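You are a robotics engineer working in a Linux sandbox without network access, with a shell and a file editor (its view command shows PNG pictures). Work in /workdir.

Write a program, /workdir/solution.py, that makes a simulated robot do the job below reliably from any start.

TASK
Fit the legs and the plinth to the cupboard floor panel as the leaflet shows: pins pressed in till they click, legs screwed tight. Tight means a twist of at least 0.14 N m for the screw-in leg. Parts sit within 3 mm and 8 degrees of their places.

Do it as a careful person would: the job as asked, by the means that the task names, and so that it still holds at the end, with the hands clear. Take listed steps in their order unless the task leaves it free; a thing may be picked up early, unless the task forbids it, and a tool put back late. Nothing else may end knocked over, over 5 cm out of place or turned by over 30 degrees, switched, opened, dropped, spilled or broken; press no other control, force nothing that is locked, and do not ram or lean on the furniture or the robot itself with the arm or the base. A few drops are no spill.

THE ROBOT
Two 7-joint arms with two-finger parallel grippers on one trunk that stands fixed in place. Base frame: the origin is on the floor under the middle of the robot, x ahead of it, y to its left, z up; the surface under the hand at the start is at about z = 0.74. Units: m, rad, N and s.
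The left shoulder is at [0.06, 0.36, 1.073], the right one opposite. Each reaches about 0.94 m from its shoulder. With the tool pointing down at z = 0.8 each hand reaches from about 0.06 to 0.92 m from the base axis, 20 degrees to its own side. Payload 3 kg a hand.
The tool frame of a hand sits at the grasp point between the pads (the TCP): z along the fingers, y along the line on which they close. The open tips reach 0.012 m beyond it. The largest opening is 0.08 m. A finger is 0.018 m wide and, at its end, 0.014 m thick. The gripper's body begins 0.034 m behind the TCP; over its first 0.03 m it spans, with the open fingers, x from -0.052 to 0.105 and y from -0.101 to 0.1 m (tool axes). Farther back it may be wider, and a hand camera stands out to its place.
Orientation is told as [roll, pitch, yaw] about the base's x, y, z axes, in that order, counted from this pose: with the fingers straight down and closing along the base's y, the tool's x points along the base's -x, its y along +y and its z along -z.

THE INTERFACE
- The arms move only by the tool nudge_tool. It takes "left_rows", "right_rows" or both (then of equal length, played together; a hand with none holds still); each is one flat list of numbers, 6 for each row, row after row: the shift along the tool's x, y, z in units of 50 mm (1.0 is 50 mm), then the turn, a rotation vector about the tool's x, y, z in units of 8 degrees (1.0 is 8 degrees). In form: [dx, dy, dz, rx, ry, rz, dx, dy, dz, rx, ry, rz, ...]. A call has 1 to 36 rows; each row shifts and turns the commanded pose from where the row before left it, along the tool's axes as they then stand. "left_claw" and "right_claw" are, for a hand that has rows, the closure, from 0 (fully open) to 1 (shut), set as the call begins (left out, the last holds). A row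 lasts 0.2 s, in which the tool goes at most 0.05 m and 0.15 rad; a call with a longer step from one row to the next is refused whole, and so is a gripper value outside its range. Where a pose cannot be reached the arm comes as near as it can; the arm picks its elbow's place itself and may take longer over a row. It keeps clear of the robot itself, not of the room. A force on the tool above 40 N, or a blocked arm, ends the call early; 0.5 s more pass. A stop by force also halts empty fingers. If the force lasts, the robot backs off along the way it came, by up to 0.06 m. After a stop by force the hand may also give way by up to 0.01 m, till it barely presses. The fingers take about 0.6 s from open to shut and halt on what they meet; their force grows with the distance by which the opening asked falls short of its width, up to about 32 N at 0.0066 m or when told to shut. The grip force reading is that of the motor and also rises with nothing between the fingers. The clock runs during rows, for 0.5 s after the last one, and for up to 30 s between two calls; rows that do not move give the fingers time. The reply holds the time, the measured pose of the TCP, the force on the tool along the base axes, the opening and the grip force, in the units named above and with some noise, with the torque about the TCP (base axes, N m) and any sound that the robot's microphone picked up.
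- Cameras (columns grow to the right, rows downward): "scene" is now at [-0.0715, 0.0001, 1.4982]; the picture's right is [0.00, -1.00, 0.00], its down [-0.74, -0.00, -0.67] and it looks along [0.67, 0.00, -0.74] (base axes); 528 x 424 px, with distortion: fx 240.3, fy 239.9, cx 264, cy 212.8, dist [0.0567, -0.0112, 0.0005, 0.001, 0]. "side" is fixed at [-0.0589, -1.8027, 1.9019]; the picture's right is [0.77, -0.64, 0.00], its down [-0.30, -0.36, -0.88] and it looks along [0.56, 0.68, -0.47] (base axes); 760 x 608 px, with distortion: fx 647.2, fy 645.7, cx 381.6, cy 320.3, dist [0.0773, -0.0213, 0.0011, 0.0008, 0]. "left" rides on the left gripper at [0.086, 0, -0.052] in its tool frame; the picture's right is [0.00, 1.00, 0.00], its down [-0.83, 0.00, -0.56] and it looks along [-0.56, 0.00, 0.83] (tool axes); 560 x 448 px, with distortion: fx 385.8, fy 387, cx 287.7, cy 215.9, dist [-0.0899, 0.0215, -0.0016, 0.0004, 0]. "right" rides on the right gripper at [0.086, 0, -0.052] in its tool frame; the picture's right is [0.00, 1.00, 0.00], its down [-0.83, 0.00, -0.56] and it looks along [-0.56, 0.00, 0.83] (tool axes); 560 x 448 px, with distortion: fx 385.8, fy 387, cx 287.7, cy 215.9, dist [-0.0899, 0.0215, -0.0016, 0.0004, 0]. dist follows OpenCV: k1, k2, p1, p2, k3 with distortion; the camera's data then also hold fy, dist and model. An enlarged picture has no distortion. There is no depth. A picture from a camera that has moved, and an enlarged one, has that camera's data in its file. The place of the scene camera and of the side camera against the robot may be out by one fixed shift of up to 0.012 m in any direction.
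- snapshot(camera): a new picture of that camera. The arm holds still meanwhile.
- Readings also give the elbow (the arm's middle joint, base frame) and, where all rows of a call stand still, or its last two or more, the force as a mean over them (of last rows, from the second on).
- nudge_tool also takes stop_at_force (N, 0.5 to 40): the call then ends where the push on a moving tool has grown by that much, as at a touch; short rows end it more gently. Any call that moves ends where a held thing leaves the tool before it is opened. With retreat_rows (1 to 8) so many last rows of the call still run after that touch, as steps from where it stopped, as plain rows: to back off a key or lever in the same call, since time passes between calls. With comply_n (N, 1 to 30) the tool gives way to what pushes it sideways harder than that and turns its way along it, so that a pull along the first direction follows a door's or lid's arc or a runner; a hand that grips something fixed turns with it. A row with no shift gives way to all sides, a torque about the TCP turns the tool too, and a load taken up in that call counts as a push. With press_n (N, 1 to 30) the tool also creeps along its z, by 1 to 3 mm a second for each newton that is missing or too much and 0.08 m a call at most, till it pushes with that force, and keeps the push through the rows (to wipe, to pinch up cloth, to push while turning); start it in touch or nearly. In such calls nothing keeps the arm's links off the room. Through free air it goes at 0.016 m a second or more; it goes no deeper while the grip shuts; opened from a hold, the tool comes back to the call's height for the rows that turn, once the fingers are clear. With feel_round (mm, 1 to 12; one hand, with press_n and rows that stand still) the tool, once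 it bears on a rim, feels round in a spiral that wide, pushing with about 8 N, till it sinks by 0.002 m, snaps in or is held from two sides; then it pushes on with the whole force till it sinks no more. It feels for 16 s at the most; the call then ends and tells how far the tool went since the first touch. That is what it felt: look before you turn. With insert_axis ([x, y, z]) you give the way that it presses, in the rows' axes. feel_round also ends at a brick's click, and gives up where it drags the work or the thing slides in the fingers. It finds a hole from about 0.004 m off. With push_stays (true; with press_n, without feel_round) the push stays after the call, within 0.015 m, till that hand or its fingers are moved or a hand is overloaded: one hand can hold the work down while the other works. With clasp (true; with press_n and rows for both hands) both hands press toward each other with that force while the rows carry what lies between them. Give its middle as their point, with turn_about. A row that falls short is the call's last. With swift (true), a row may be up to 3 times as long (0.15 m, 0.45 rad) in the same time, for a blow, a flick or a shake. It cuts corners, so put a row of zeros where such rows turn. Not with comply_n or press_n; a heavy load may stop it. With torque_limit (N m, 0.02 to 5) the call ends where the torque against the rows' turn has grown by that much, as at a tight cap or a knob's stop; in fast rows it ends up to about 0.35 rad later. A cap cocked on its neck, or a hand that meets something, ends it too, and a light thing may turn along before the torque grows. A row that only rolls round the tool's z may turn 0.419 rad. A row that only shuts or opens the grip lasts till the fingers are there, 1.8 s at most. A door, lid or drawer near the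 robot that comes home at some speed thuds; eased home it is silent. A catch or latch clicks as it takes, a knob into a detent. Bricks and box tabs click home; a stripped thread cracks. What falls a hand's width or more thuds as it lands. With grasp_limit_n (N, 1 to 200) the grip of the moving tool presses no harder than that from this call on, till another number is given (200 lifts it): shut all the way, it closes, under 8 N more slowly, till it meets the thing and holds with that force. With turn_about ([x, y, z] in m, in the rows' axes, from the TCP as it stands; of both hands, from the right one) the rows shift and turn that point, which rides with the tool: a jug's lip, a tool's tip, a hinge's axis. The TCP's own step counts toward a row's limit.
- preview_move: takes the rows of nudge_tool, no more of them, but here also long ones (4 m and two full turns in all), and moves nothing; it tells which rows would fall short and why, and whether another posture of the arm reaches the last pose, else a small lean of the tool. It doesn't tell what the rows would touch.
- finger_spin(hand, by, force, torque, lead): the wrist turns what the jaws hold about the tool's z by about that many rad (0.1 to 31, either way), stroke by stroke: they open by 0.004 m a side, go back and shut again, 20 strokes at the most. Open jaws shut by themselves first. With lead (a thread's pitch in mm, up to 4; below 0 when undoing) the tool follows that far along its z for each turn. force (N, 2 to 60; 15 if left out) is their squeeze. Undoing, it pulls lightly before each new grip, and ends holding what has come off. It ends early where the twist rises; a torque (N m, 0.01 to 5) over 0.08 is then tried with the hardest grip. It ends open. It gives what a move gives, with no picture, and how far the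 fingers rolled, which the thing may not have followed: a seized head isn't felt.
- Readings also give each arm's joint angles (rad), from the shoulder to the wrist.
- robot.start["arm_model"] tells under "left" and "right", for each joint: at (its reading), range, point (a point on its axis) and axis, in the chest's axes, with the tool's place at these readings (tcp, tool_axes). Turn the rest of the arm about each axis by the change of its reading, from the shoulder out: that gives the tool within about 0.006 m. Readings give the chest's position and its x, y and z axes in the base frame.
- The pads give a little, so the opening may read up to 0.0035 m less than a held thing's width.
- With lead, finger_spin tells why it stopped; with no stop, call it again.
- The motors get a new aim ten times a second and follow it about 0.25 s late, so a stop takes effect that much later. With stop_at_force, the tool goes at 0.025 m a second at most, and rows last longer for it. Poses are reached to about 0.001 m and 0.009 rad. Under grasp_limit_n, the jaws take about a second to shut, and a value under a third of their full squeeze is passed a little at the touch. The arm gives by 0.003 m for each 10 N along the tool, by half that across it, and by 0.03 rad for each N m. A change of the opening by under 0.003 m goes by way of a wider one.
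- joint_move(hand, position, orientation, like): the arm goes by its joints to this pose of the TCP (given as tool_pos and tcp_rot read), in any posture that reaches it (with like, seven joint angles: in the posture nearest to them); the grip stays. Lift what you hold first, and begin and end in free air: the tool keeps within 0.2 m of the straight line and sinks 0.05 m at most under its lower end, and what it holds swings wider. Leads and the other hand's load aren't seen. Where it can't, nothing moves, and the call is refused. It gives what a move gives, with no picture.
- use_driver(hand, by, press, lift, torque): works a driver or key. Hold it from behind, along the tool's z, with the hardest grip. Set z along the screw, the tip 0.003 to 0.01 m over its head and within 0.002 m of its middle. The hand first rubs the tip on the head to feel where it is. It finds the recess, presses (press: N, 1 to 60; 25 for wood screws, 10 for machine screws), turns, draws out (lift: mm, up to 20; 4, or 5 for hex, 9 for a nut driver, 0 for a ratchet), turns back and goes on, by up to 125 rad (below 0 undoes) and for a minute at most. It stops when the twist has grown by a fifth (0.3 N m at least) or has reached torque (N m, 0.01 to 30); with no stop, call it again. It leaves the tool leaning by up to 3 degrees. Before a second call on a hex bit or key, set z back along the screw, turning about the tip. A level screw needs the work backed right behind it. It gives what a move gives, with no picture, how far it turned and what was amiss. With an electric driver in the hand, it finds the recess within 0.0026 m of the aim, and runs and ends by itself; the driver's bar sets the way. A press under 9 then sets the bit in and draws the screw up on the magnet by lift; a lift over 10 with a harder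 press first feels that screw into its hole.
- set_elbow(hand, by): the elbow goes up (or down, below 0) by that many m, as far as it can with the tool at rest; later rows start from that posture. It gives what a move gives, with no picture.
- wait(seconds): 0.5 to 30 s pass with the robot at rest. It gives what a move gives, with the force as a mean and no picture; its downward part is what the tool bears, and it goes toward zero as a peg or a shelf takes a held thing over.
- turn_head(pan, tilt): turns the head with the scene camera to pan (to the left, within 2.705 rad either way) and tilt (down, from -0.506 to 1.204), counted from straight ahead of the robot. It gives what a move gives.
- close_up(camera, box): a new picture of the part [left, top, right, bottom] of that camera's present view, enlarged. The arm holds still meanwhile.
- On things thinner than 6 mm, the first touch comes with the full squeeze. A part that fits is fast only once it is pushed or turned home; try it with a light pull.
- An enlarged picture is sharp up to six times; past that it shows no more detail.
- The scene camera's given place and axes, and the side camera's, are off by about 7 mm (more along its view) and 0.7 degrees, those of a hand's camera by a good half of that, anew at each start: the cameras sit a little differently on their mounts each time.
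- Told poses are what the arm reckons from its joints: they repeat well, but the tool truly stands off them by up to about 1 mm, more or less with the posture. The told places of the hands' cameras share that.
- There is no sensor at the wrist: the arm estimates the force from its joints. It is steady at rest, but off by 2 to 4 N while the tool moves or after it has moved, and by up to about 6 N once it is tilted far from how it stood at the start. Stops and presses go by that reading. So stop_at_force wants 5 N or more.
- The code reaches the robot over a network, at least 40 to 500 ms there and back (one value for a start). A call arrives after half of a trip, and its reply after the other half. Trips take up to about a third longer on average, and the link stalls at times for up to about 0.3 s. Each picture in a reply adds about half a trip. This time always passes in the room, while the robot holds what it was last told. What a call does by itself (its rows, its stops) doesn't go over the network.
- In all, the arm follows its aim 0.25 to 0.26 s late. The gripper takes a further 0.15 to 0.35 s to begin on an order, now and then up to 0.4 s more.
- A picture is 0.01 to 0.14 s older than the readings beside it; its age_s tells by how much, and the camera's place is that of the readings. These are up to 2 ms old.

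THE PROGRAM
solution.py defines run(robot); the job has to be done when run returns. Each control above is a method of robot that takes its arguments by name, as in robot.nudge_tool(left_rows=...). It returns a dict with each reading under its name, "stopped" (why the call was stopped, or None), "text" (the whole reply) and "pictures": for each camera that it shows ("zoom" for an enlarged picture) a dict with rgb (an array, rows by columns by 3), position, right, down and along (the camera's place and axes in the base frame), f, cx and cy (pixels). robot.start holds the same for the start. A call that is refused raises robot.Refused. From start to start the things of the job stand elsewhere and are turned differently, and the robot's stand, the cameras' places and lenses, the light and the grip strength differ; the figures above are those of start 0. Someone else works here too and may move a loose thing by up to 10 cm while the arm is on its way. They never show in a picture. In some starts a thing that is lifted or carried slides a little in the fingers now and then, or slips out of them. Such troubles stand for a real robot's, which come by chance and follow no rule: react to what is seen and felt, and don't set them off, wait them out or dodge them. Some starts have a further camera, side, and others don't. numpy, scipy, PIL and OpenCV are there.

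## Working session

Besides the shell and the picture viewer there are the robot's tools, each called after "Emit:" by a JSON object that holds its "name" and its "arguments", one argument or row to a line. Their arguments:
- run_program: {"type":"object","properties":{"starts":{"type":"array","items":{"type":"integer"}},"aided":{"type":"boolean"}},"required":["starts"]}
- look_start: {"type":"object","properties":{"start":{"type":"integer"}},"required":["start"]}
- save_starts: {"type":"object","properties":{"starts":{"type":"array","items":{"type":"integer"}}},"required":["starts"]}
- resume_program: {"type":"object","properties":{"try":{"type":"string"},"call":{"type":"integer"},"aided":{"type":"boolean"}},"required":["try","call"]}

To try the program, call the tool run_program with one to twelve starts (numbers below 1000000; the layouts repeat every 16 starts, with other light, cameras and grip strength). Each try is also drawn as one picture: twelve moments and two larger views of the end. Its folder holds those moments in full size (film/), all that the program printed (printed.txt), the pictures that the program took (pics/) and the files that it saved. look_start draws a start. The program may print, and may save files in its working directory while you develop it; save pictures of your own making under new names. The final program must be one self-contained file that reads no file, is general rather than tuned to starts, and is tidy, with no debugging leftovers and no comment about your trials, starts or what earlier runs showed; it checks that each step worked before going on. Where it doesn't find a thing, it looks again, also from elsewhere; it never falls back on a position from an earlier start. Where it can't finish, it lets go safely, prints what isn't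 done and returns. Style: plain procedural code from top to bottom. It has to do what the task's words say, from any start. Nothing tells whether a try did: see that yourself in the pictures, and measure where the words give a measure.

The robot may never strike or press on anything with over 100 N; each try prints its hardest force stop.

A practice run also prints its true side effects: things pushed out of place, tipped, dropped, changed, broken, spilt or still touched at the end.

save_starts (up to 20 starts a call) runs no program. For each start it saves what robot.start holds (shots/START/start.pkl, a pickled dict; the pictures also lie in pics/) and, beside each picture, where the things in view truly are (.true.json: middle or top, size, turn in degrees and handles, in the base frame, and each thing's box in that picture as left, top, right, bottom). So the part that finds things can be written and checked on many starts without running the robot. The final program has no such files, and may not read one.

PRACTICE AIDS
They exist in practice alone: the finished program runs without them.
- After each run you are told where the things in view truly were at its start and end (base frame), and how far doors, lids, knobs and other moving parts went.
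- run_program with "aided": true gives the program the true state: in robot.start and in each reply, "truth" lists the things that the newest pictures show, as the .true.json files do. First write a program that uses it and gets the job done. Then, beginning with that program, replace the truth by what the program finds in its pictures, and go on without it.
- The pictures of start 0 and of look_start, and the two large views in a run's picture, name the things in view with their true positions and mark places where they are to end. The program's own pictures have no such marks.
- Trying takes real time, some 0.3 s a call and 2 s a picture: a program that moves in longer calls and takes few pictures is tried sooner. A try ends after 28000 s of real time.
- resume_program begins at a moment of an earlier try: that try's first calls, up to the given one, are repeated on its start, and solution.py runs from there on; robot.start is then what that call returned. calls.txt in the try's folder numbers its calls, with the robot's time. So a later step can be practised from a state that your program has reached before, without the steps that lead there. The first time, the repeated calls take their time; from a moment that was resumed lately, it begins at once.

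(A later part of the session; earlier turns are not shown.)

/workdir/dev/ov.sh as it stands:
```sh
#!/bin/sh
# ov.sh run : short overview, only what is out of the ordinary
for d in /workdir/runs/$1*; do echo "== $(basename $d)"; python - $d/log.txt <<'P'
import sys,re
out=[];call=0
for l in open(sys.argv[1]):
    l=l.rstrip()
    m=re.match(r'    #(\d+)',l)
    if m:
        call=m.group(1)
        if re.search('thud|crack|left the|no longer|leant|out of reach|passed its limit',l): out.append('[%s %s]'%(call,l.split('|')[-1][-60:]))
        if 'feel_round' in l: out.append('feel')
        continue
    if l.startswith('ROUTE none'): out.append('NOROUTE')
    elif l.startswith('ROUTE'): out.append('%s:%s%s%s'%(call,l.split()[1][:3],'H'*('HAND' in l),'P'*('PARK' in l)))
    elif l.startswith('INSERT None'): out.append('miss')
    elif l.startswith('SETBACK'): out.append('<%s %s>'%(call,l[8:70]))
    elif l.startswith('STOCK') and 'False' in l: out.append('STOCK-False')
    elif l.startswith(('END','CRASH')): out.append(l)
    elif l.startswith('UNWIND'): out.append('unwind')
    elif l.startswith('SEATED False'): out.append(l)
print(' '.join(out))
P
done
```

Emit:
{"name": "run_program", "arguments": {
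  "starts": [17,24,25,26,27,28,29,30,31,23]
}}

```text
start 17: the program ran to its end; ended at 1536 s after 600 calls; force stops 0; side effects: none; picture: runs/021_start17/film.png
truly, at the start (base frame, m): leg socket middle [0.525, 0.286, 0.767], turned -86.0 degrees; leg socket middle [0.479, 0.112, 0.765], turned -73.0 degrees; leg socket middle [0.832, 0.209, 0.762], turned 39.0 degrees; leg socket middle [0.594, 0.148, 0.769], turned -103.0 degrees; grey ring clip middle [0.855, 0.299, 0.747], turned -93.0 degrees; grey ring clip middle [0.73, 0.188, 0.747], turned -142.0 degrees; short oak plinth middle [0.797, -0.02, 0.789], turned -90.0 degrees; orange locking pin middle [0.707, -0.123, 0.759], turned -41.0 degrees; orange locking pin middle [0.837, -0.243, 0.754], turned -87.0 degrees; orange locking pin middle [0.695, -0.345, 0.754], turned -178.0 degrees; screw-in leg middle [0.459, -0.189, 0.784], turned -141.0 degrees; screw-in leg middle [0.812, -0.341, 0.784], turned 79.0 degrees; screw-in leg middle [0.681, -0.187, 0.784], turned 47.0 degrees; screw-in leg middle [0.6, -0.325, 0.789], turned -90.0 degrees; repair wax middle [0.51, -0.45, 0.751], turned -82.0 degrees; peg carton middle [0.59, -0.45, 0.753], turned -95.0 degrees
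truly, at the end (base frame, m): leg socket middle [0.693, 0.085, 0.769], turned 88.0 degrees; leg socket middle [0.59, -0.125, 0.769], turned -90.0 degrees; leg socket middle [0.693, -0.125, 0.769], turned 90.0 degrees; leg socket middle [0.589, 0.085, 0.769], turned -89.0 degrees; grey ring clip middle [0.569, 0.085, 0.77], turned -89.0 degrees; grey ring clip middle [0.568, -0.125, 0.77], turned -89.0 degrees; short oak plinth middle [0.53, -0.021, 0.807], turned -90.0 degrees; orange locking pin middle [0.666, -0.125, 0.762], turned 152.0 degrees; orange locking pin middle [0.666, 0.085, 0.761], turned -64.0 degrees; orange locking pin middle [0.617, 0.085, 0.761], turned 34.0 degrees; orange locking pin middle [0.617, -0.125, 0.761], turned -167.0 degrees; screw-in leg middle [0.58, -0.125, 0.814], turned 7.0 degrees; screw-in leg middle [0.703, -0.125, 0.814], turned -41.0 degrees; screw-in leg middle [0.703, 0.084, 0.814], turned 58.0 degrees; screw-in leg middle [0.58, 0.085, 0.814], turned -3.0 degrees; repair wax middle [0.51, -0.45, 0.751], turned -82.0 degrees

start 24: the program ran to its end; ended at 1299 s after 485 calls; force stops 0; side effects: none; picture: runs/021_start24/film.png
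truly, at the start (base frame, m): leg socket middle [0.376, -0.042, 0.762], turned -10.0 degrees; leg socket middle [0.387, 0.097, 0.768], turned 64.0 degrees; leg socket middle [0.532, 0.235, 0.767], turned -93.0 degrees; leg socket middle [0.622, 0.117, 0.761], turned -77.0 degrees; grey ring clip middle [0.638, 0.235, 0.747], turned 21.0 degrees; grey ring clip middle [0.749, 0.219, 0.747], turned 176.0 degrees; short oak plinth middle [0.697, -0.07, 0.789], turned -90.0 degrees; orange locking pin middle [0.376, -0.154, 0.754], turned -81.0 degrees; orange locking pin middle [0.726, -0.29, 0.754], turned -32.0 degrees; orange locking pin middle [0.58, -0.23, 0.754], turned 170.0 degrees; orange locking pin middle [0.696, -0.438, 0.754], turned -65.0 degrees; screw-in leg middle [0.41, -0.288, 0.789], turned -90.0 degrees; screw-in leg middle [0.41, -0.375, 0.789], turned -90.0 degrees; screw-in leg middle [0.5, -0.288, 0.789], turned -90.0 degrees; screw-in leg middle [0.5, -0.375, 0.789], turned -90.0 degrees; peg carton middle [0.49, -0.5, 0.753], turned -95.0 degrees
truly, at the end (base frame, m): leg socket middle [0.489, -0.175, 0.769], turned -89.0 degrees; leg socket middle [0.593, -0.175, 0.769], turned 91.0 degrees; leg socket middle [0.593, 0.035, 0.769], turned 88.0 degrees; leg socket middle [0.489, 0.035, 0.769], turned -91.0 degrees; grey ring clip middle [0.468, 0.034, 0.77], turned -87.0 degrees; grey ring clip middle [0.468, -0.176, 0.77], turned -87.0 degrees; short oak plinth middle [0.43, -0.072, 0.807], turned -90.0 degrees; orange locking pin middle [0.566, 0.035, 0.761], turned 116.0 degrees; orange locking pin middle [0.566, -0.175, 0.761], turned -3.0 degrees; orange locking pin middle [0.517, -0.175, 0.761], turned -151.0 degrees; orange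 locking pin middle [0.517, 0.035, 0.762], turned 163.0 degrees; screw-in leg middle [0.48, 0.035, 0.814], turned 101.0 degrees; screw-in leg middle [0.603, 0.035, 0.814], turned 108.0 degrees; screw-in leg middle [0.48, -0.175, 0.814], turned -36.0 degrees; screw-in leg middle [0.603, -0.175, 0.814], turned 10.0 degrees; repair wax middle [0.41, -0.5, 0.751], turned -82.0 degrees
Setback: something has been moved

start 25: the program ran to its end; ended at 1646 s after 563 calls; force stops 0; side effects: none; picture: runs/021_start25/film.png
truly, at the start (base frame, m): leg socket middle [0.525, 0.436, 0.767], turned -86.0 degrees; leg socket middle [0.525, 0.347, 0.767], turned -95.0 degrees; leg socket middle [0.633, 0.434, 0.767], turned -93.0 degrees; leg socket middle [0.755, 0.445, 0.762], turned 81.0 degrees; grey ring clip middle [0.761, 0.359, 0.747], turned 61.0 degrees; grey ring clip middle [0.862, 0.262, 0.747], turned 16.0 degrees; short oak plinth middle [0.797, 0.13, 0.789], turned -90.0 degrees; orange locking pin middle [0.463, 0.081, 0.754], turned -118.0 degrees; orange locking pin middle [0.68, -0.055, 0.754], turned -7.0 degrees; orange locking pin middle [0.808, -0.086, 0.754], turned 73.0 degrees; orange locking pin middle [0.445, -0.136, 0.754], turned 33.0 degrees; screw-in leg middle [0.51, -0.088, 0.789], turned -90.0 degrees; screw-in leg middle [0.755, -0.205, 0.784], turned 106.0 degrees; screw-in leg middle [0.551, -0.02, 0.776], turned 48.0 degrees; screw-in leg middle [0.491, -0.017, 0.784], turned -3.0 degrees; peg carton middle [0.59, -0.3, 0.753], turned -95.0 degrees
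truly, at the end (base frame, m): leg socket middle [0.693, 0.235, 0.769], turned 89.0 degrees; leg socket middle [0.589, 0.025, 0.769], turned -91.0 degrees; leg socket middle [0.589, 0.235, 0.769], turned -91.0 degrees; leg socket middle [0.694, 0.025, 0.769], turned 91.0 degrees; grey ring clip middle [0.567, 0.235, 0.77], turned -91.0 degrees; grey ring clip middle [0.569, 0.025, 0.77], turned -91.0 degrees; short oak plinth middle [0.529, 0.131, 0.807], turned -90.0 degrees; orange locking pin middle [0.666, 0.235, 0.761], turned -112.0 degrees; orange locking pin middle [0.666, 0.025, 0.762], turned -152.0 degrees; orange locking pin middle [0.617, 0.025, 0.762], turned -42.0 degrees; screw-in leg middle [0.58, 0.235, 0.814], turned 119.0 degrees; screw-in leg middle [0.58, 0.025, 0.814], turned 176.0 degrees; screw-in leg middle [0.703, 0.234, 0.814], turned 113.0 degrees; screw-in leg middle [0.703, 0.025, 0.814], turned 40.0 degrees; repair wax middle [0.51, -0.3, 0.751], turned -82.0 degrees; spares box right front ear middle [0.534, -0.451, 0.741], turned to -0.0 degrees (shut 90.0, open 0.0)
truly, parts that move: spares box right front ear turns from 90 (shut) to 0 (open) degrees: -0 at the start, -0 to -0 on the way, -0 at the end
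Setback: a leg isn't where it was
Setback: something has been moved
Setback: the left hand got no hold of a clip

start 26: the program ran to its end; ended at 889 s after 404 calls; force stops 0; side effects: none; picture: runs/021_start26/film.png
truly, at the start (base frame, m): leg socket middle [0.469, 0.146, 0.767], turned -8.0 degrees; leg socket middle [0.467, -0.041, 0.762], turned -13.0 degrees; leg socket middle [0.633, 0.284, 0.767], turned -93.0 degrees; leg socket middle [0.578, 0.139, 0.769], turned 100.0 degrees; grey ring clip middle [0.767, 0.27, 0.747], turned 104.0 degrees; grey ring clip middle [0.798, 0.195, 0.747], turned 93.0 degrees; short oak plinth middle [0.797, -0.02, 0.789], turned -90.0 degrees; orange locking pin middle [0.619, -0.384, 0.754], turned -121.0 degrees; orange locking pin middle [0.746, -0.366, 0.754], turned 142.0 degrees; orange locking pin middle [0.825, -0.237, 0.754], turned -159.0 degrees; screw-in leg middle [0.511, -0.189, 0.784], turned -134.0 degrees; screw-in leg middle [0.674, -0.335, 0.784], turned -175.0 degrees; screw-in leg middle [0.6, -0.238, 0.789], turned -90.0 degrees; screw-in leg middle [0.697, -0.189, 0.784], turned 97.0 degrees; repair wax middle [0.51, -0.45, 0.751], turned -82.0 degrees; peg carton middle [0.59, -0.45, 0.753], turned -95.0 degrees
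truly, at the end (base frame, m): leg socket middle [0.589, -0.125, 0.769], turned -89.0 degrees; leg socket middle [0.694, -0.125, 0.769], turned 90.0 degrees; leg socket middle [0.694, 0.085, 0.77], turned 90.0 degrees; leg socket middle [0.589, 0.085, 0.769], turned -91.0 degrees; grey ring clip middle [0.767, 0.27, 0.747], turned 104.0 degrees; grey ring clip middle [0.798, 0.195, 0.747], turned 93.0 degrees; short oak plinth middle [0.581, 0.24, 0.805], turned 30.0 degrees; orange locking pin middle [0.666, -0.125, 0.763], turned -26.0 degrees; orange locking pin middle [0.617, 0.085, 0.761], turned -66.0 degrees; orange locking pin middle [0.896, -0.089, 0.754], turned 97.0 degrees; orange locking pin middle [0.666, 0.085, 0.761], turned -133.0 degrees; screw-in leg middle [0.511, -0.189, 0.784], turned -134.0 degrees; screw-in leg middle [0.674, -0.335, 0.784], turned -175.0 degrees; screw-in leg middle [0.6, -0.238, 0.789], turned -90.0 degrees; screw-in leg middle [0.481, -0.017, 0.784], turned 5.0 degrees; repair wax middle [0.51, -0.45, 0.751], turned -82.0 degrees
Setback: something has been moved
Setback: a socket has slipped out of the left hand
Setback: the right hand got no hold of a pin
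Setback: the right hand got no hold of a pin
Setback: the right hand got no hold of a pin
Setback: the right hand got no hold of a pin
Setback: the right hand got no hold of a pin
Setback: the right hand got no hold of a pin
Not done: 1 x pin
Not done: 2 x clip
Not done: 4 x leg
Not done: 1 x plinth

start 27: the program ran to its end; ended at 2028 s after 618 calls; force stops 0; side effects: none; picture: runs/021_start27/film.png
truly, at the start (base frame, m): leg socket middle [0.475, 0.436, 0.767], turned -86.0 degrees; leg socket middle [0.712, 0.195, 0.767], turned 169.0 degrees; leg socket middle [0.583, 0.434, 0.767], turned -93.0 degrees; leg socket middle [0.583, 0.349, 0.767], turned -84.0 degrees; grey ring clip middle [0.796, 0.439, 0.747], turned -169.0 degrees; grey ring clip middle [0.7, 0.32, 0.747], turned 126.0 degrees; short oak plinth middle [0.777, 0.23, 0.789], turned 89.0 degrees; orange locking pin middle [0.418, -0.008, 0.754], turned -162.0 degrees; orange locking pin middle [0.744, -0.119, 0.754], turned 75.0 degrees; orange locking pin middle [0.418, 0.059, 0.754], turned -143.0 degrees; orange locking pin middle [0.719, 0.013, 0.754], turned 86.0 degrees; screw-in leg middle [0.46, -0.088, 0.789], turned -90.0 degrees; screw-in leg middle [0.46, -0.175, 0.789], turned -90.0 degrees; screw-in leg middle [0.675, -0.194, 0.784], turned -135.0 degrees; screw-in leg middle [0.55, -0.175, 0.789], turned -90.0 degrees; repair wax middle [0.46, -0.3, 0.751], turned -82.0 degrees
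truly, at the end (base frame, m): leg socket middle [0.539, 0.025, 0.769], turned -90.0 degrees; leg socket middle [0.643, 0.025, 0.769], turned 91.0 degrees; leg socket middle [0.539, 0.235, 0.769], turned -91.0 degrees; leg socket middle [0.643, 0.235, 0.769], turned 89.0 degrees; grey ring clip middle [0.518, 0.234, 0.77], turned -89.0 degrees; grey ring clip middle [0.518, 0.025, 0.77], turned -90.0 degrees; short oak plinth middle [0.841, 0.229, 0.757], turned 89.0 degrees; orange locking pin middle [0.567, 0.025, 0.761], turned 87.0 degrees; orange locking pin middle [0.616, 0.025, 0.762], turned 76.0 degrees; screw-in leg middle [0.653, 0.235, 0.814], turned 109.0 degrees; screw-in leg middle [0.53, 0.235, 0.814], turned 120.0 degrees; screw-in leg middle [0.653, 0.025, 0.814], turned -60.0 degrees; screw-in leg middle [0.53, 0.025, 0.814], turned 62.0 degrees; spares box right front ear middle [0.484, -0.451, 0.741], turned to -0.0 degrees (shut 90.0, open 0.0); repair wax middle [0.46, -0.3, 0.751], turned -82.0 degrees; spares box right side middle [0.484, -0.553, 0.741], turned to 0.0 degrees (shut 90.0, open 0.0)
truly, parts that move: spares box right front ear turns from 90 (shut) to 0 (open) degrees: -0 at the start, -0 to -0 on the way, -0 at the end; spares box right side turns from 90 (shut) to 0 (open) degrees: 0 at the start, 0 to 0 on the way, 0 at the end
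Setback: a plinth isn't where it was
Not done: 1 x plinth

start 28: the program ran to its end; ended at 1448 s after 534 calls; force stops 0; side effects: none; picture: runs/021_start28/film.png
truly, at the start (base frame, m): leg socket middle [0.575, 0.336, 0.767], turned -86.0 degrees; leg socket middle [0.575, 0.247, 0.767], turned -95.0 degrees; leg socket middle [0.683, 0.334, 0.767], turned -93.0 degrees; leg socket middle [0.803, 0.331, 0.762], turned 98.0 degrees; grey ring clip middle [0.929, 0.232, 0.747], turned -118.0 degrees; grey ring clip middle [0.789, 0.257, 0.747], turned 87.0 degrees; short oak plinth middle [0.847, 0.03, 0.789], turned -90.0 degrees; orange locking pin middle [0.487, -0.123, 0.754], turned 114.0 degrees; orange locking pin middle [0.542, 0.034, 0.754], turned 24.0 degrees; orange locking pin middle [0.593, -0.144, 0.747], turned -12.0 degrees; orange locking pin middle [0.851, -0.231, 0.754], turned -41.0 degrees; screw-in leg middle [0.56, -0.188, 0.789], turned -90.0 degrees; screw-in leg middle [0.56, -0.275, 0.789], turned -90.0 degrees; screw-in leg middle [0.65, -0.188, 0.789], turned -90.0 degrees; screw-in leg middle [0.65, -0.275, 0.789], turned -90.0 degrees; repair wax middle [0.56, -0.4, 0.751], turned -82.0 degrees
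truly, at the end (base frame, m): leg socket middle [0.64, 0.135, 0.769], turned -91.0 degrees; leg socket middle [0.743, 0.135, 0.77], turned 90.0 degrees; leg socket middle [0.743, -0.075, 0.769], turned 90.0 degrees; leg socket middle [0.64, -0.075, 0.769], turned -90.0 degrees; grey ring clip middle [0.929, 0.232, 0.747], turned -118.0 degrees; grey ring clip middle [0.619, -0.074, 0.77], turned -90.0 degrees; short oak plinth middle [0.847, 0.03, 0.789], turned -90.0 degrees; orange locking pin middle [0.716, -0.075, 0.761], turned 166.0 degrees; orange locking pin middle [0.716, 0.135, 0.761], turned 118.0 degrees; orange locking pin middle [0.667, -0.075, 0.761], turned -125.0 degrees; orange locking pin middle [0.667, 0.135, 0.761], turned -39.0 degrees; screw-in leg middle [0.793, -0.31, 0.784], turned -35.0 degrees; screw-in leg middle [0.56, -0.275, 0.789], turned -90.0 degrees; screw-in leg middle [0.774, -0.21, 0.8], turned -26.0 degrees; screw-in leg middle [0.65, -0.275, 0.789], turned -90.0 degrees; repair wax middle [0.56, -0.4, 0.751], turned -82.0 degrees
Not done: 1 x clip
Not done: 4 x leg
Not done: 1 x plinth

start 29: the program ran to its end; ended at 1693 s after 670 calls; force stops 0; side effects: none; picture: runs/021_start29/film.png
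truly, at the start (base frame, m): leg socket middle [0.4, 0.254, 0.761], turned 179.0 degrees; leg socket middle [0.446, 0.092, 0.765], turned -48.0 degrees; leg socket middle [0.699, 0.204, 0.762], turned -48.0 degrees; leg socket middle [0.648, 0.027, 0.769], turned 147.0 degrees; grey ring clip middle [0.846, 0.031, 0.747], turned -164.0 degrees; grey ring clip middle [0.831, 0.171, 0.747], turned 7.0 degrees; short oak plinth middle [0.747, -0.07, 0.789], turned -90.0 degrees; orange locking pin middle [0.711, -0.076, 0.747], turned -80.0 degrees; orange locking pin middle [0.403, -0.225, 0.754], turned -90.0 degrees; orange locking pin middle [0.66, -0.232, 0.754], turned -68.0 degrees; screw-in leg middle [0.424, -0.165, 0.784], turned -30.0 degrees; screw-in leg middle [0.46, -0.375, 0.789], turned -90.0 degrees; screw-in leg middle [0.537, -0.242, 0.784], turned 45.0 degrees; screw-in leg middle [0.692, -0.394, 0.784], turned 156.0 degrees; peg carton middle [0.54, -0.5, 0.753], turned -95.0 degrees; oil bottle middle [0.62, -0.503, 0.753], turned -86.0 degrees
truly, at the end (base frame, m): leg socket middle [0.531, -0.166, 0.769], turned -10.0 degrees; leg socket middle [0.643, -0.175, 0.769], turned 90.0 degrees; leg socket middle [0.539, 0.035, 0.769], turned -89.0 degrees; leg socket middle [0.644, 0.035, 0.769], turned 90.0 degrees; grey ring clip middle [0.529, -0.187, 0.77], turned -5.0 degrees; grey ring clip middle [0.518, 0.035, 0.77], turned -92.0 degrees; short oak plinth middle [0.479, -0.068, 0.807], turned -90.0 degrees; orange locking pin middle [0.616, 0.035, 0.761], turned 170.0 degrees; orange locking pin middle [0.532, -0.238, 0.754], turned -64.0 degrees; orange locking pin middle [0.616, -0.175, 0.761], turned -131.0 degrees; screw-in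 leg middle [0.53, 0.035, 0.814], turned 117.0 degrees; screw-in leg middle [0.653, 0.035, 0.814], turned 121.0 degrees; screw-in leg middle [0.653, -0.175, 0.814], turned 117.0 degrees; screw-in leg middle [0.529, -0.175, 0.82], turned 180.0 degrees; repair wax middle [0.46, -0.5, 0.751], turned -82.0 degrees; peg carton middle [0.54, -0.5, 0.753], turned -95.0 degrees
Setback: a socket has turned out of its place
Setback: a socket doesn't come free
Setback: a socket doesn't come free
Setback: a leg has slipped out of the right hand
Not done: a leg is in its socket but didn't come tight

start 30: the program ran to its end; ended at 1942 s after 718 calls; force stops 0; side effects: none; picture: runs/021_start30/film.png
truly, at the start (base frame, m): leg socket middle [0.474, 0.336, 0.767], turned -86.0 degrees; leg socket middle [0.802, 0.35, 0.762], turned -89.0 degrees; leg socket middle [0.43, 0.049, 0.762], turned 93.0 degrees; leg socket middle [0.65, 0.23, 0.765], turned 68.0 degrees; grey ring clip middle [0.686, 0.333, 0.747], turned -101.0 degrees; grey ring clip middle [0.784, 0.258, 0.747], turned 42.0 degrees; short oak plinth middle [0.747, 0.03, 0.789], turned -90.0 degrees; orange locking pin middle [0.521, -0.134, 0.754], turned 176.0 degrees; orange locking pin middle [0.441, -0.06, 0.754], turned 117.0 degrees; orange locking pin middle [0.775, -0.215, 0.754], turned 156.0 degrees; orange locking pin middle [0.801, -0.051, 0.754], turned 171.0 degrees; screw-in leg middle [0.453, -0.141, 0.784], turned -111.0 degrees; screw-in leg middle [0.46, -0.275, 0.789], turned -90.0 degrees; screw-in leg middle [0.55, -0.188, 0.789], turned -90.0 degrees; screw-in leg middle [0.682, -0.31, 0.784], turned 2.0 degrees; oil bottle middle [0.621, -0.403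, 0.753], turned -86.0 degrees
truly, at the end (base frame, m): leg socket middle [0.539, 0.135, 0.769], turned -89.0 degrees; leg socket middle [0.643, 0.135, 0.769], turned 89.0 degrees; leg socket middle [0.644, -0.075, 0.769], turned 91.0 degrees; leg socket middle [0.539, -0.075, 0.769], turned -90.0 degrees; grey ring clip middle [0.518, -0.074, 0.77], turned -90.0 degrees; grey ring clip middle [0.518, 0.133, 0.77], turned -86.0 degrees; short oak plinth middle [0.493, 0.369, 0.756], turned 29.0 degrees; orange locking pin middle [0.567, -0.075, 0.761], turned -126.0 degrees; orange locking pin middle [0.616, 0.135, 0.762], turned -23.0 degrees; orange locking pin middle [0.616, -0.075, 0.761], turned 170.0 degrees; orange locking pin middle [0.567, 0.135, 0.761], turned 161.0 degrees; screw-in leg middle [0.53, 0.135, 0.814], turned -128.0 degrees; screw-in leg middle [0.53, -0.075, 0.814], turned 89.0 degrees; screw-in leg middle [0.653, 0.135, 0.814], turned 42.0 degrees; screw-in leg middle [0.653, -0.075, 0.814], turned 93.0 degrees; repair wax middle [0.46, -0.4, 0.751], turned -82.0 degrees
Setback: a leg isn't where it was
Setback: a plinth isn't where it was
Not done: 1 x plinth

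start 31: the program ran to its end; ended at 1437 s after 565 calls; force stops 0; side effects: none; picture: runs/021_start31/film.png
truly, at the start (base frame, m): leg socket middle [0.475, 0.286, 0.767], turned -86.0 degrees; leg socket middle [0.464, 0.16, 0.768], turned -51.0 degrees; leg socket middle [0.668, 0.307, 0.762], turned -20.0 degrees; leg socket middle [0.582, 0.199, 0.767], turned -84.0 degrees; grey ring clip middle [0.776, 0.267, 0.747], turned -179.0 degrees; grey ring clip middle [0.683, 0.197, 0.747], turned 45.0 degrees; short oak plinth middle [0.747, -0.02, 0.789], turned -90.0 degrees; orange locking pin middle [0.711, -0.112, 0.747], turned 101.0 degrees; orange locking pin middle [0.74, -0.301, 0.754], turned -53.0 degrees; orange locking pin middle [0.51, -0.179, 0.754], turned 83.0 degrees; orange locking pin middle [0.419, -0.175, 0.754], turned -61.0 degrees; screw-in leg middle [0.613, -0.192, 0.784], turned 63.0 degrees; screw-in leg middle [0.438, -0.052, 0.784], turned 33.0 degrees; screw-in leg middle [0.471, -0.377, 0.784], turned 2.0 degrees; screw-in leg middle [0.55, -0.325, 0.789], turned -90.0 degrees; peg carton middle [0.54, -0.45, 0.753], turned -95.0 degrees
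truly, at the end (base frame, m): leg socket middle [0.643, -0.125, 0.769], turned 90.0 degrees; leg socket middle [0.539, -0.125, 0.769], turned -89.0 degrees; leg socket middle [0.643, 0.085, 0.769], turned 90.0 degrees; leg socket middle [0.539, 0.085, 0.769], turned -90.0 degrees; grey ring clip middle [0.518, 0.085, 0.77], turned -89.0 degrees; grey ring clip middle [0.518, -0.125, 0.77], turned -90.0 degrees; short oak plinth middle [0.479, -0.02, 0.807], turned -90.0 degrees; orange locking pin middle [0.616, -0.125, 0.762], turned 10.0 degrees; orange locking pin middle [0.616, 0.085, 0.761], turned -85.0 degrees; orange locking pin middle [0.567, -0.125, 0.761], turned -150.0 degrees; orange locking pin middle [0.567, 0.085, 0.761], turned 148.0 degrees; screw-in leg middle [0.53, -0.125, 0.814], turned 26.0 degrees; screw-in leg middle [0.653, 0.085, 0.814], turned 36.0 degrees; screw-in leg middle [0.53, 0.085, 0.814], turned 179.0 degrees; screw-in leg middle [0.653, -0.125, 0.814], turned -1.0 degrees; repair wax middle [0.46, -0.45, 0.751], turned -82.0 degrees
Setback: the right hand got no hold of a pin

start 23: the program ran to its end; ended at 1301 s after 515 calls; force stops 0; side effects: none; picture: runs/021_start23/film.png
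truly, at the start (base frame, m): leg socket middle [0.646, 0.079, 0.769], turned 129.0 degrees; leg socket middle [0.424, 0.089, 0.761], turned 88.0 degrees; leg socket middle [0.578, 0.36, 0.761], turned 10.0 degrees; leg socket middle [0.582, 0.199, 0.767], turned -84.0 degrees; grey ring clip middle [0.696, 0.219, 0.747], turned -55.0 degrees; grey ring clip middle [0.803, 0.228, 0.747], turned -68.0 degrees; short oak plinth middle [0.747, -0.02, 0.789], turned -90.0 degrees; orange locking pin middle [0.815, -0.072, 0.754], turned 157.0 degrees; orange locking pin middle [0.589, -0.378, 0.754], turned -8.0 degrees; orange locking pin middle [0.478, -0.381, 0.754], turned 37.0 degrees; orange locking pin middle [0.644, -0.372, 0.754], turned 165.0 degrees; screw-in leg middle [0.46, -0.238, 0.789], turned -90.0 degrees; screw-in leg middle [0.46, -0.325, 0.789], turned -90.0 degrees; screw-in leg middle [0.55, -0.238, 0.789], turned -90.0 degrees; screw-in leg middle [0.395, -0.133, 0.784], turned 153.0 degrees; repair wax middle [0.46, -0.45, 0.751], turned -82.0 degrees
truly, at the end (base frame, m): leg socket middle [0.644, 0.085, 0.769], turned 91.0 degrees; leg socket middle [0.643, -0.125, 0.769], turned 91.0 degrees; leg socket middle [0.539, -0.125, 0.769], turned -90.0 degrees; leg socket middle [0.539, 0.085, 0.769], turned -90.0 degrees; grey ring clip middle [0.517, -0.124, 0.77], turned -91.0 degrees; grey ring clip middle [0.517, 0.085, 0.77], turned -92.0 degrees; short oak plinth middle [0.479, -0.019, 0.807], turned -90.0 degrees; orange locking pin middle [0.567, -0.125, 0.762], turned -13.0 degrees; orange locking pin middle [0.616, 0.085, 0.761], turned -105.0 degrees; orange locking pin middle [0.567, 0.085, 0.761], turned 144.0 degrees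; orange locking pin middle [0.616, -0.125, 0.761], turned -104.0 degrees; screw-in leg middle [0.653, 0.085, 0.814], turned 70.0 degrees; screw-in leg middle [0.53, -0.125, 0.814], turned -27.0 degrees; screw-in leg middle [0.653, -0.125, 0.814], turned -17.0 degrees; screw-in leg middle [0.53, 0.085, 0.814], turned 103.0 degrees; repair wax middle [0.46, -0.45, 0.751], turned -82.0 degrees
```

```bash
cd /workdir && ls && wc -l src/*.py && dev/ov.sh 021 | cut -c1-200 | head -120
```

```text
build.sh
dev
pics
runs
shots
solution.py
src
start0
v
   82 src/a_head.py
  137 src/b_shape.py
  146 src/c_arm.py
  103 src/d_edge.py
   99 src/e_parts.py
   74 src/f_view.py
  265 src/g_find.py
   64 src/h_room.py
  174 src/i_move.py
  103 src/j_survey.py
  325 src/k_plan.py
  389 src/l_hand.py
 1961 total
== 021_start17
51:soc 74:soc feel 98:soc feel feel miss 132:legP unwind 155:pinP 173:soc feel 201:pin feel 226:pin unwind feel feel 251:legP 272:pin feel 298:pliP unwind unwind 323:pinP 346:pin feel 374:cli 401:pliP
== 021_start23
52:soc 75:soc 101:soc unwind 129:soc unwind 157:pin feel 182:pin unwind feel 211:legP 229:pin 251:pliP 270:pin 297:cli unwind unwind 325:cliP 344:cli 368:leg 398:leg 428:leg feel 458:leg 487:pli END r
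== 021_start24
unwind 55:soc unwind 83:soc <85 something has been moved> unwind 96:soc 119:soc 142:soc 164:pin 186:pin feel 210:pin unwind feel 236:pin unwind 264:cli 291:cliP 309:cli 333:leg feel 367:leg 396:leg 42
== 021_start25
53:soc feel 80:soc 105:soc feel 130:legP unwind 155:legP unwind <176 a leg isn't where it was> 185:soc 207:pin feel 231:pin <234 something has been moved> 244:pin feel 268:pin feel 295:pinP 314:pin un
== 021_start26
51:soc <54 something has been moved> 63:soc 89:soc [99 ng left the tool; the commanded pose is now the measured one] <99 a socket has slipped out of the left hand> 107:soc feel 130:soc 153:soc unwind 
== 021_start27
unwind 55:soc 79:soc 104:soc 129:soc 152:pin 175:pin 198:pin unwind unwind 227:pin feel 251:cli 279:cli 304:leg feel 343:leg 373:leg 396:leg 424:pli <425 a plinth isn't where it was> STOCK-False STOCK
== 021_start28
51:soc feel 75:soc 97:soc 123:soc 149:pin unwind feel 175:pin feel 202:pin feel 229:legP 248:legP 267:pinP 288:pinH feel 337:cli NOROUTE unwind NOROUTE NOROUTE unwind unwind END real 1296 cpu 236 call
== 021_start29
53:soc 78:soc 104:soc unwind 135:soc miss 167:pin 189:pin 219:pliP 238:pin 260:pinP 278:pinH unwind feel 320:cli 343:cliP 365:cli SEATED False socket [ 0.1 -0.1  0.2 -0.1  0.  -7.9] <381 a socket has 
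== 021_start30
52:soc 76:soc feel 102:soc unwind 130:soc feel 156:pin unwind feel 185:pin feel 208:pliP unwind 227:pin feel miss feel feel miss feel feel 273:legP 296:legP 315:pin feel 339:cli 366:cli 391:leg 420:le
== 021_start31
52:soc feel 80:soc 105:soc unwind feel 134:soc 159:pin feel 183:pin unwind feel 208:pin 235:pliP 256:pinP <266 the right hand got no hold of a pin> 275:pinP 294:legP unwind 315:pinH feel 359:cli unwin
```

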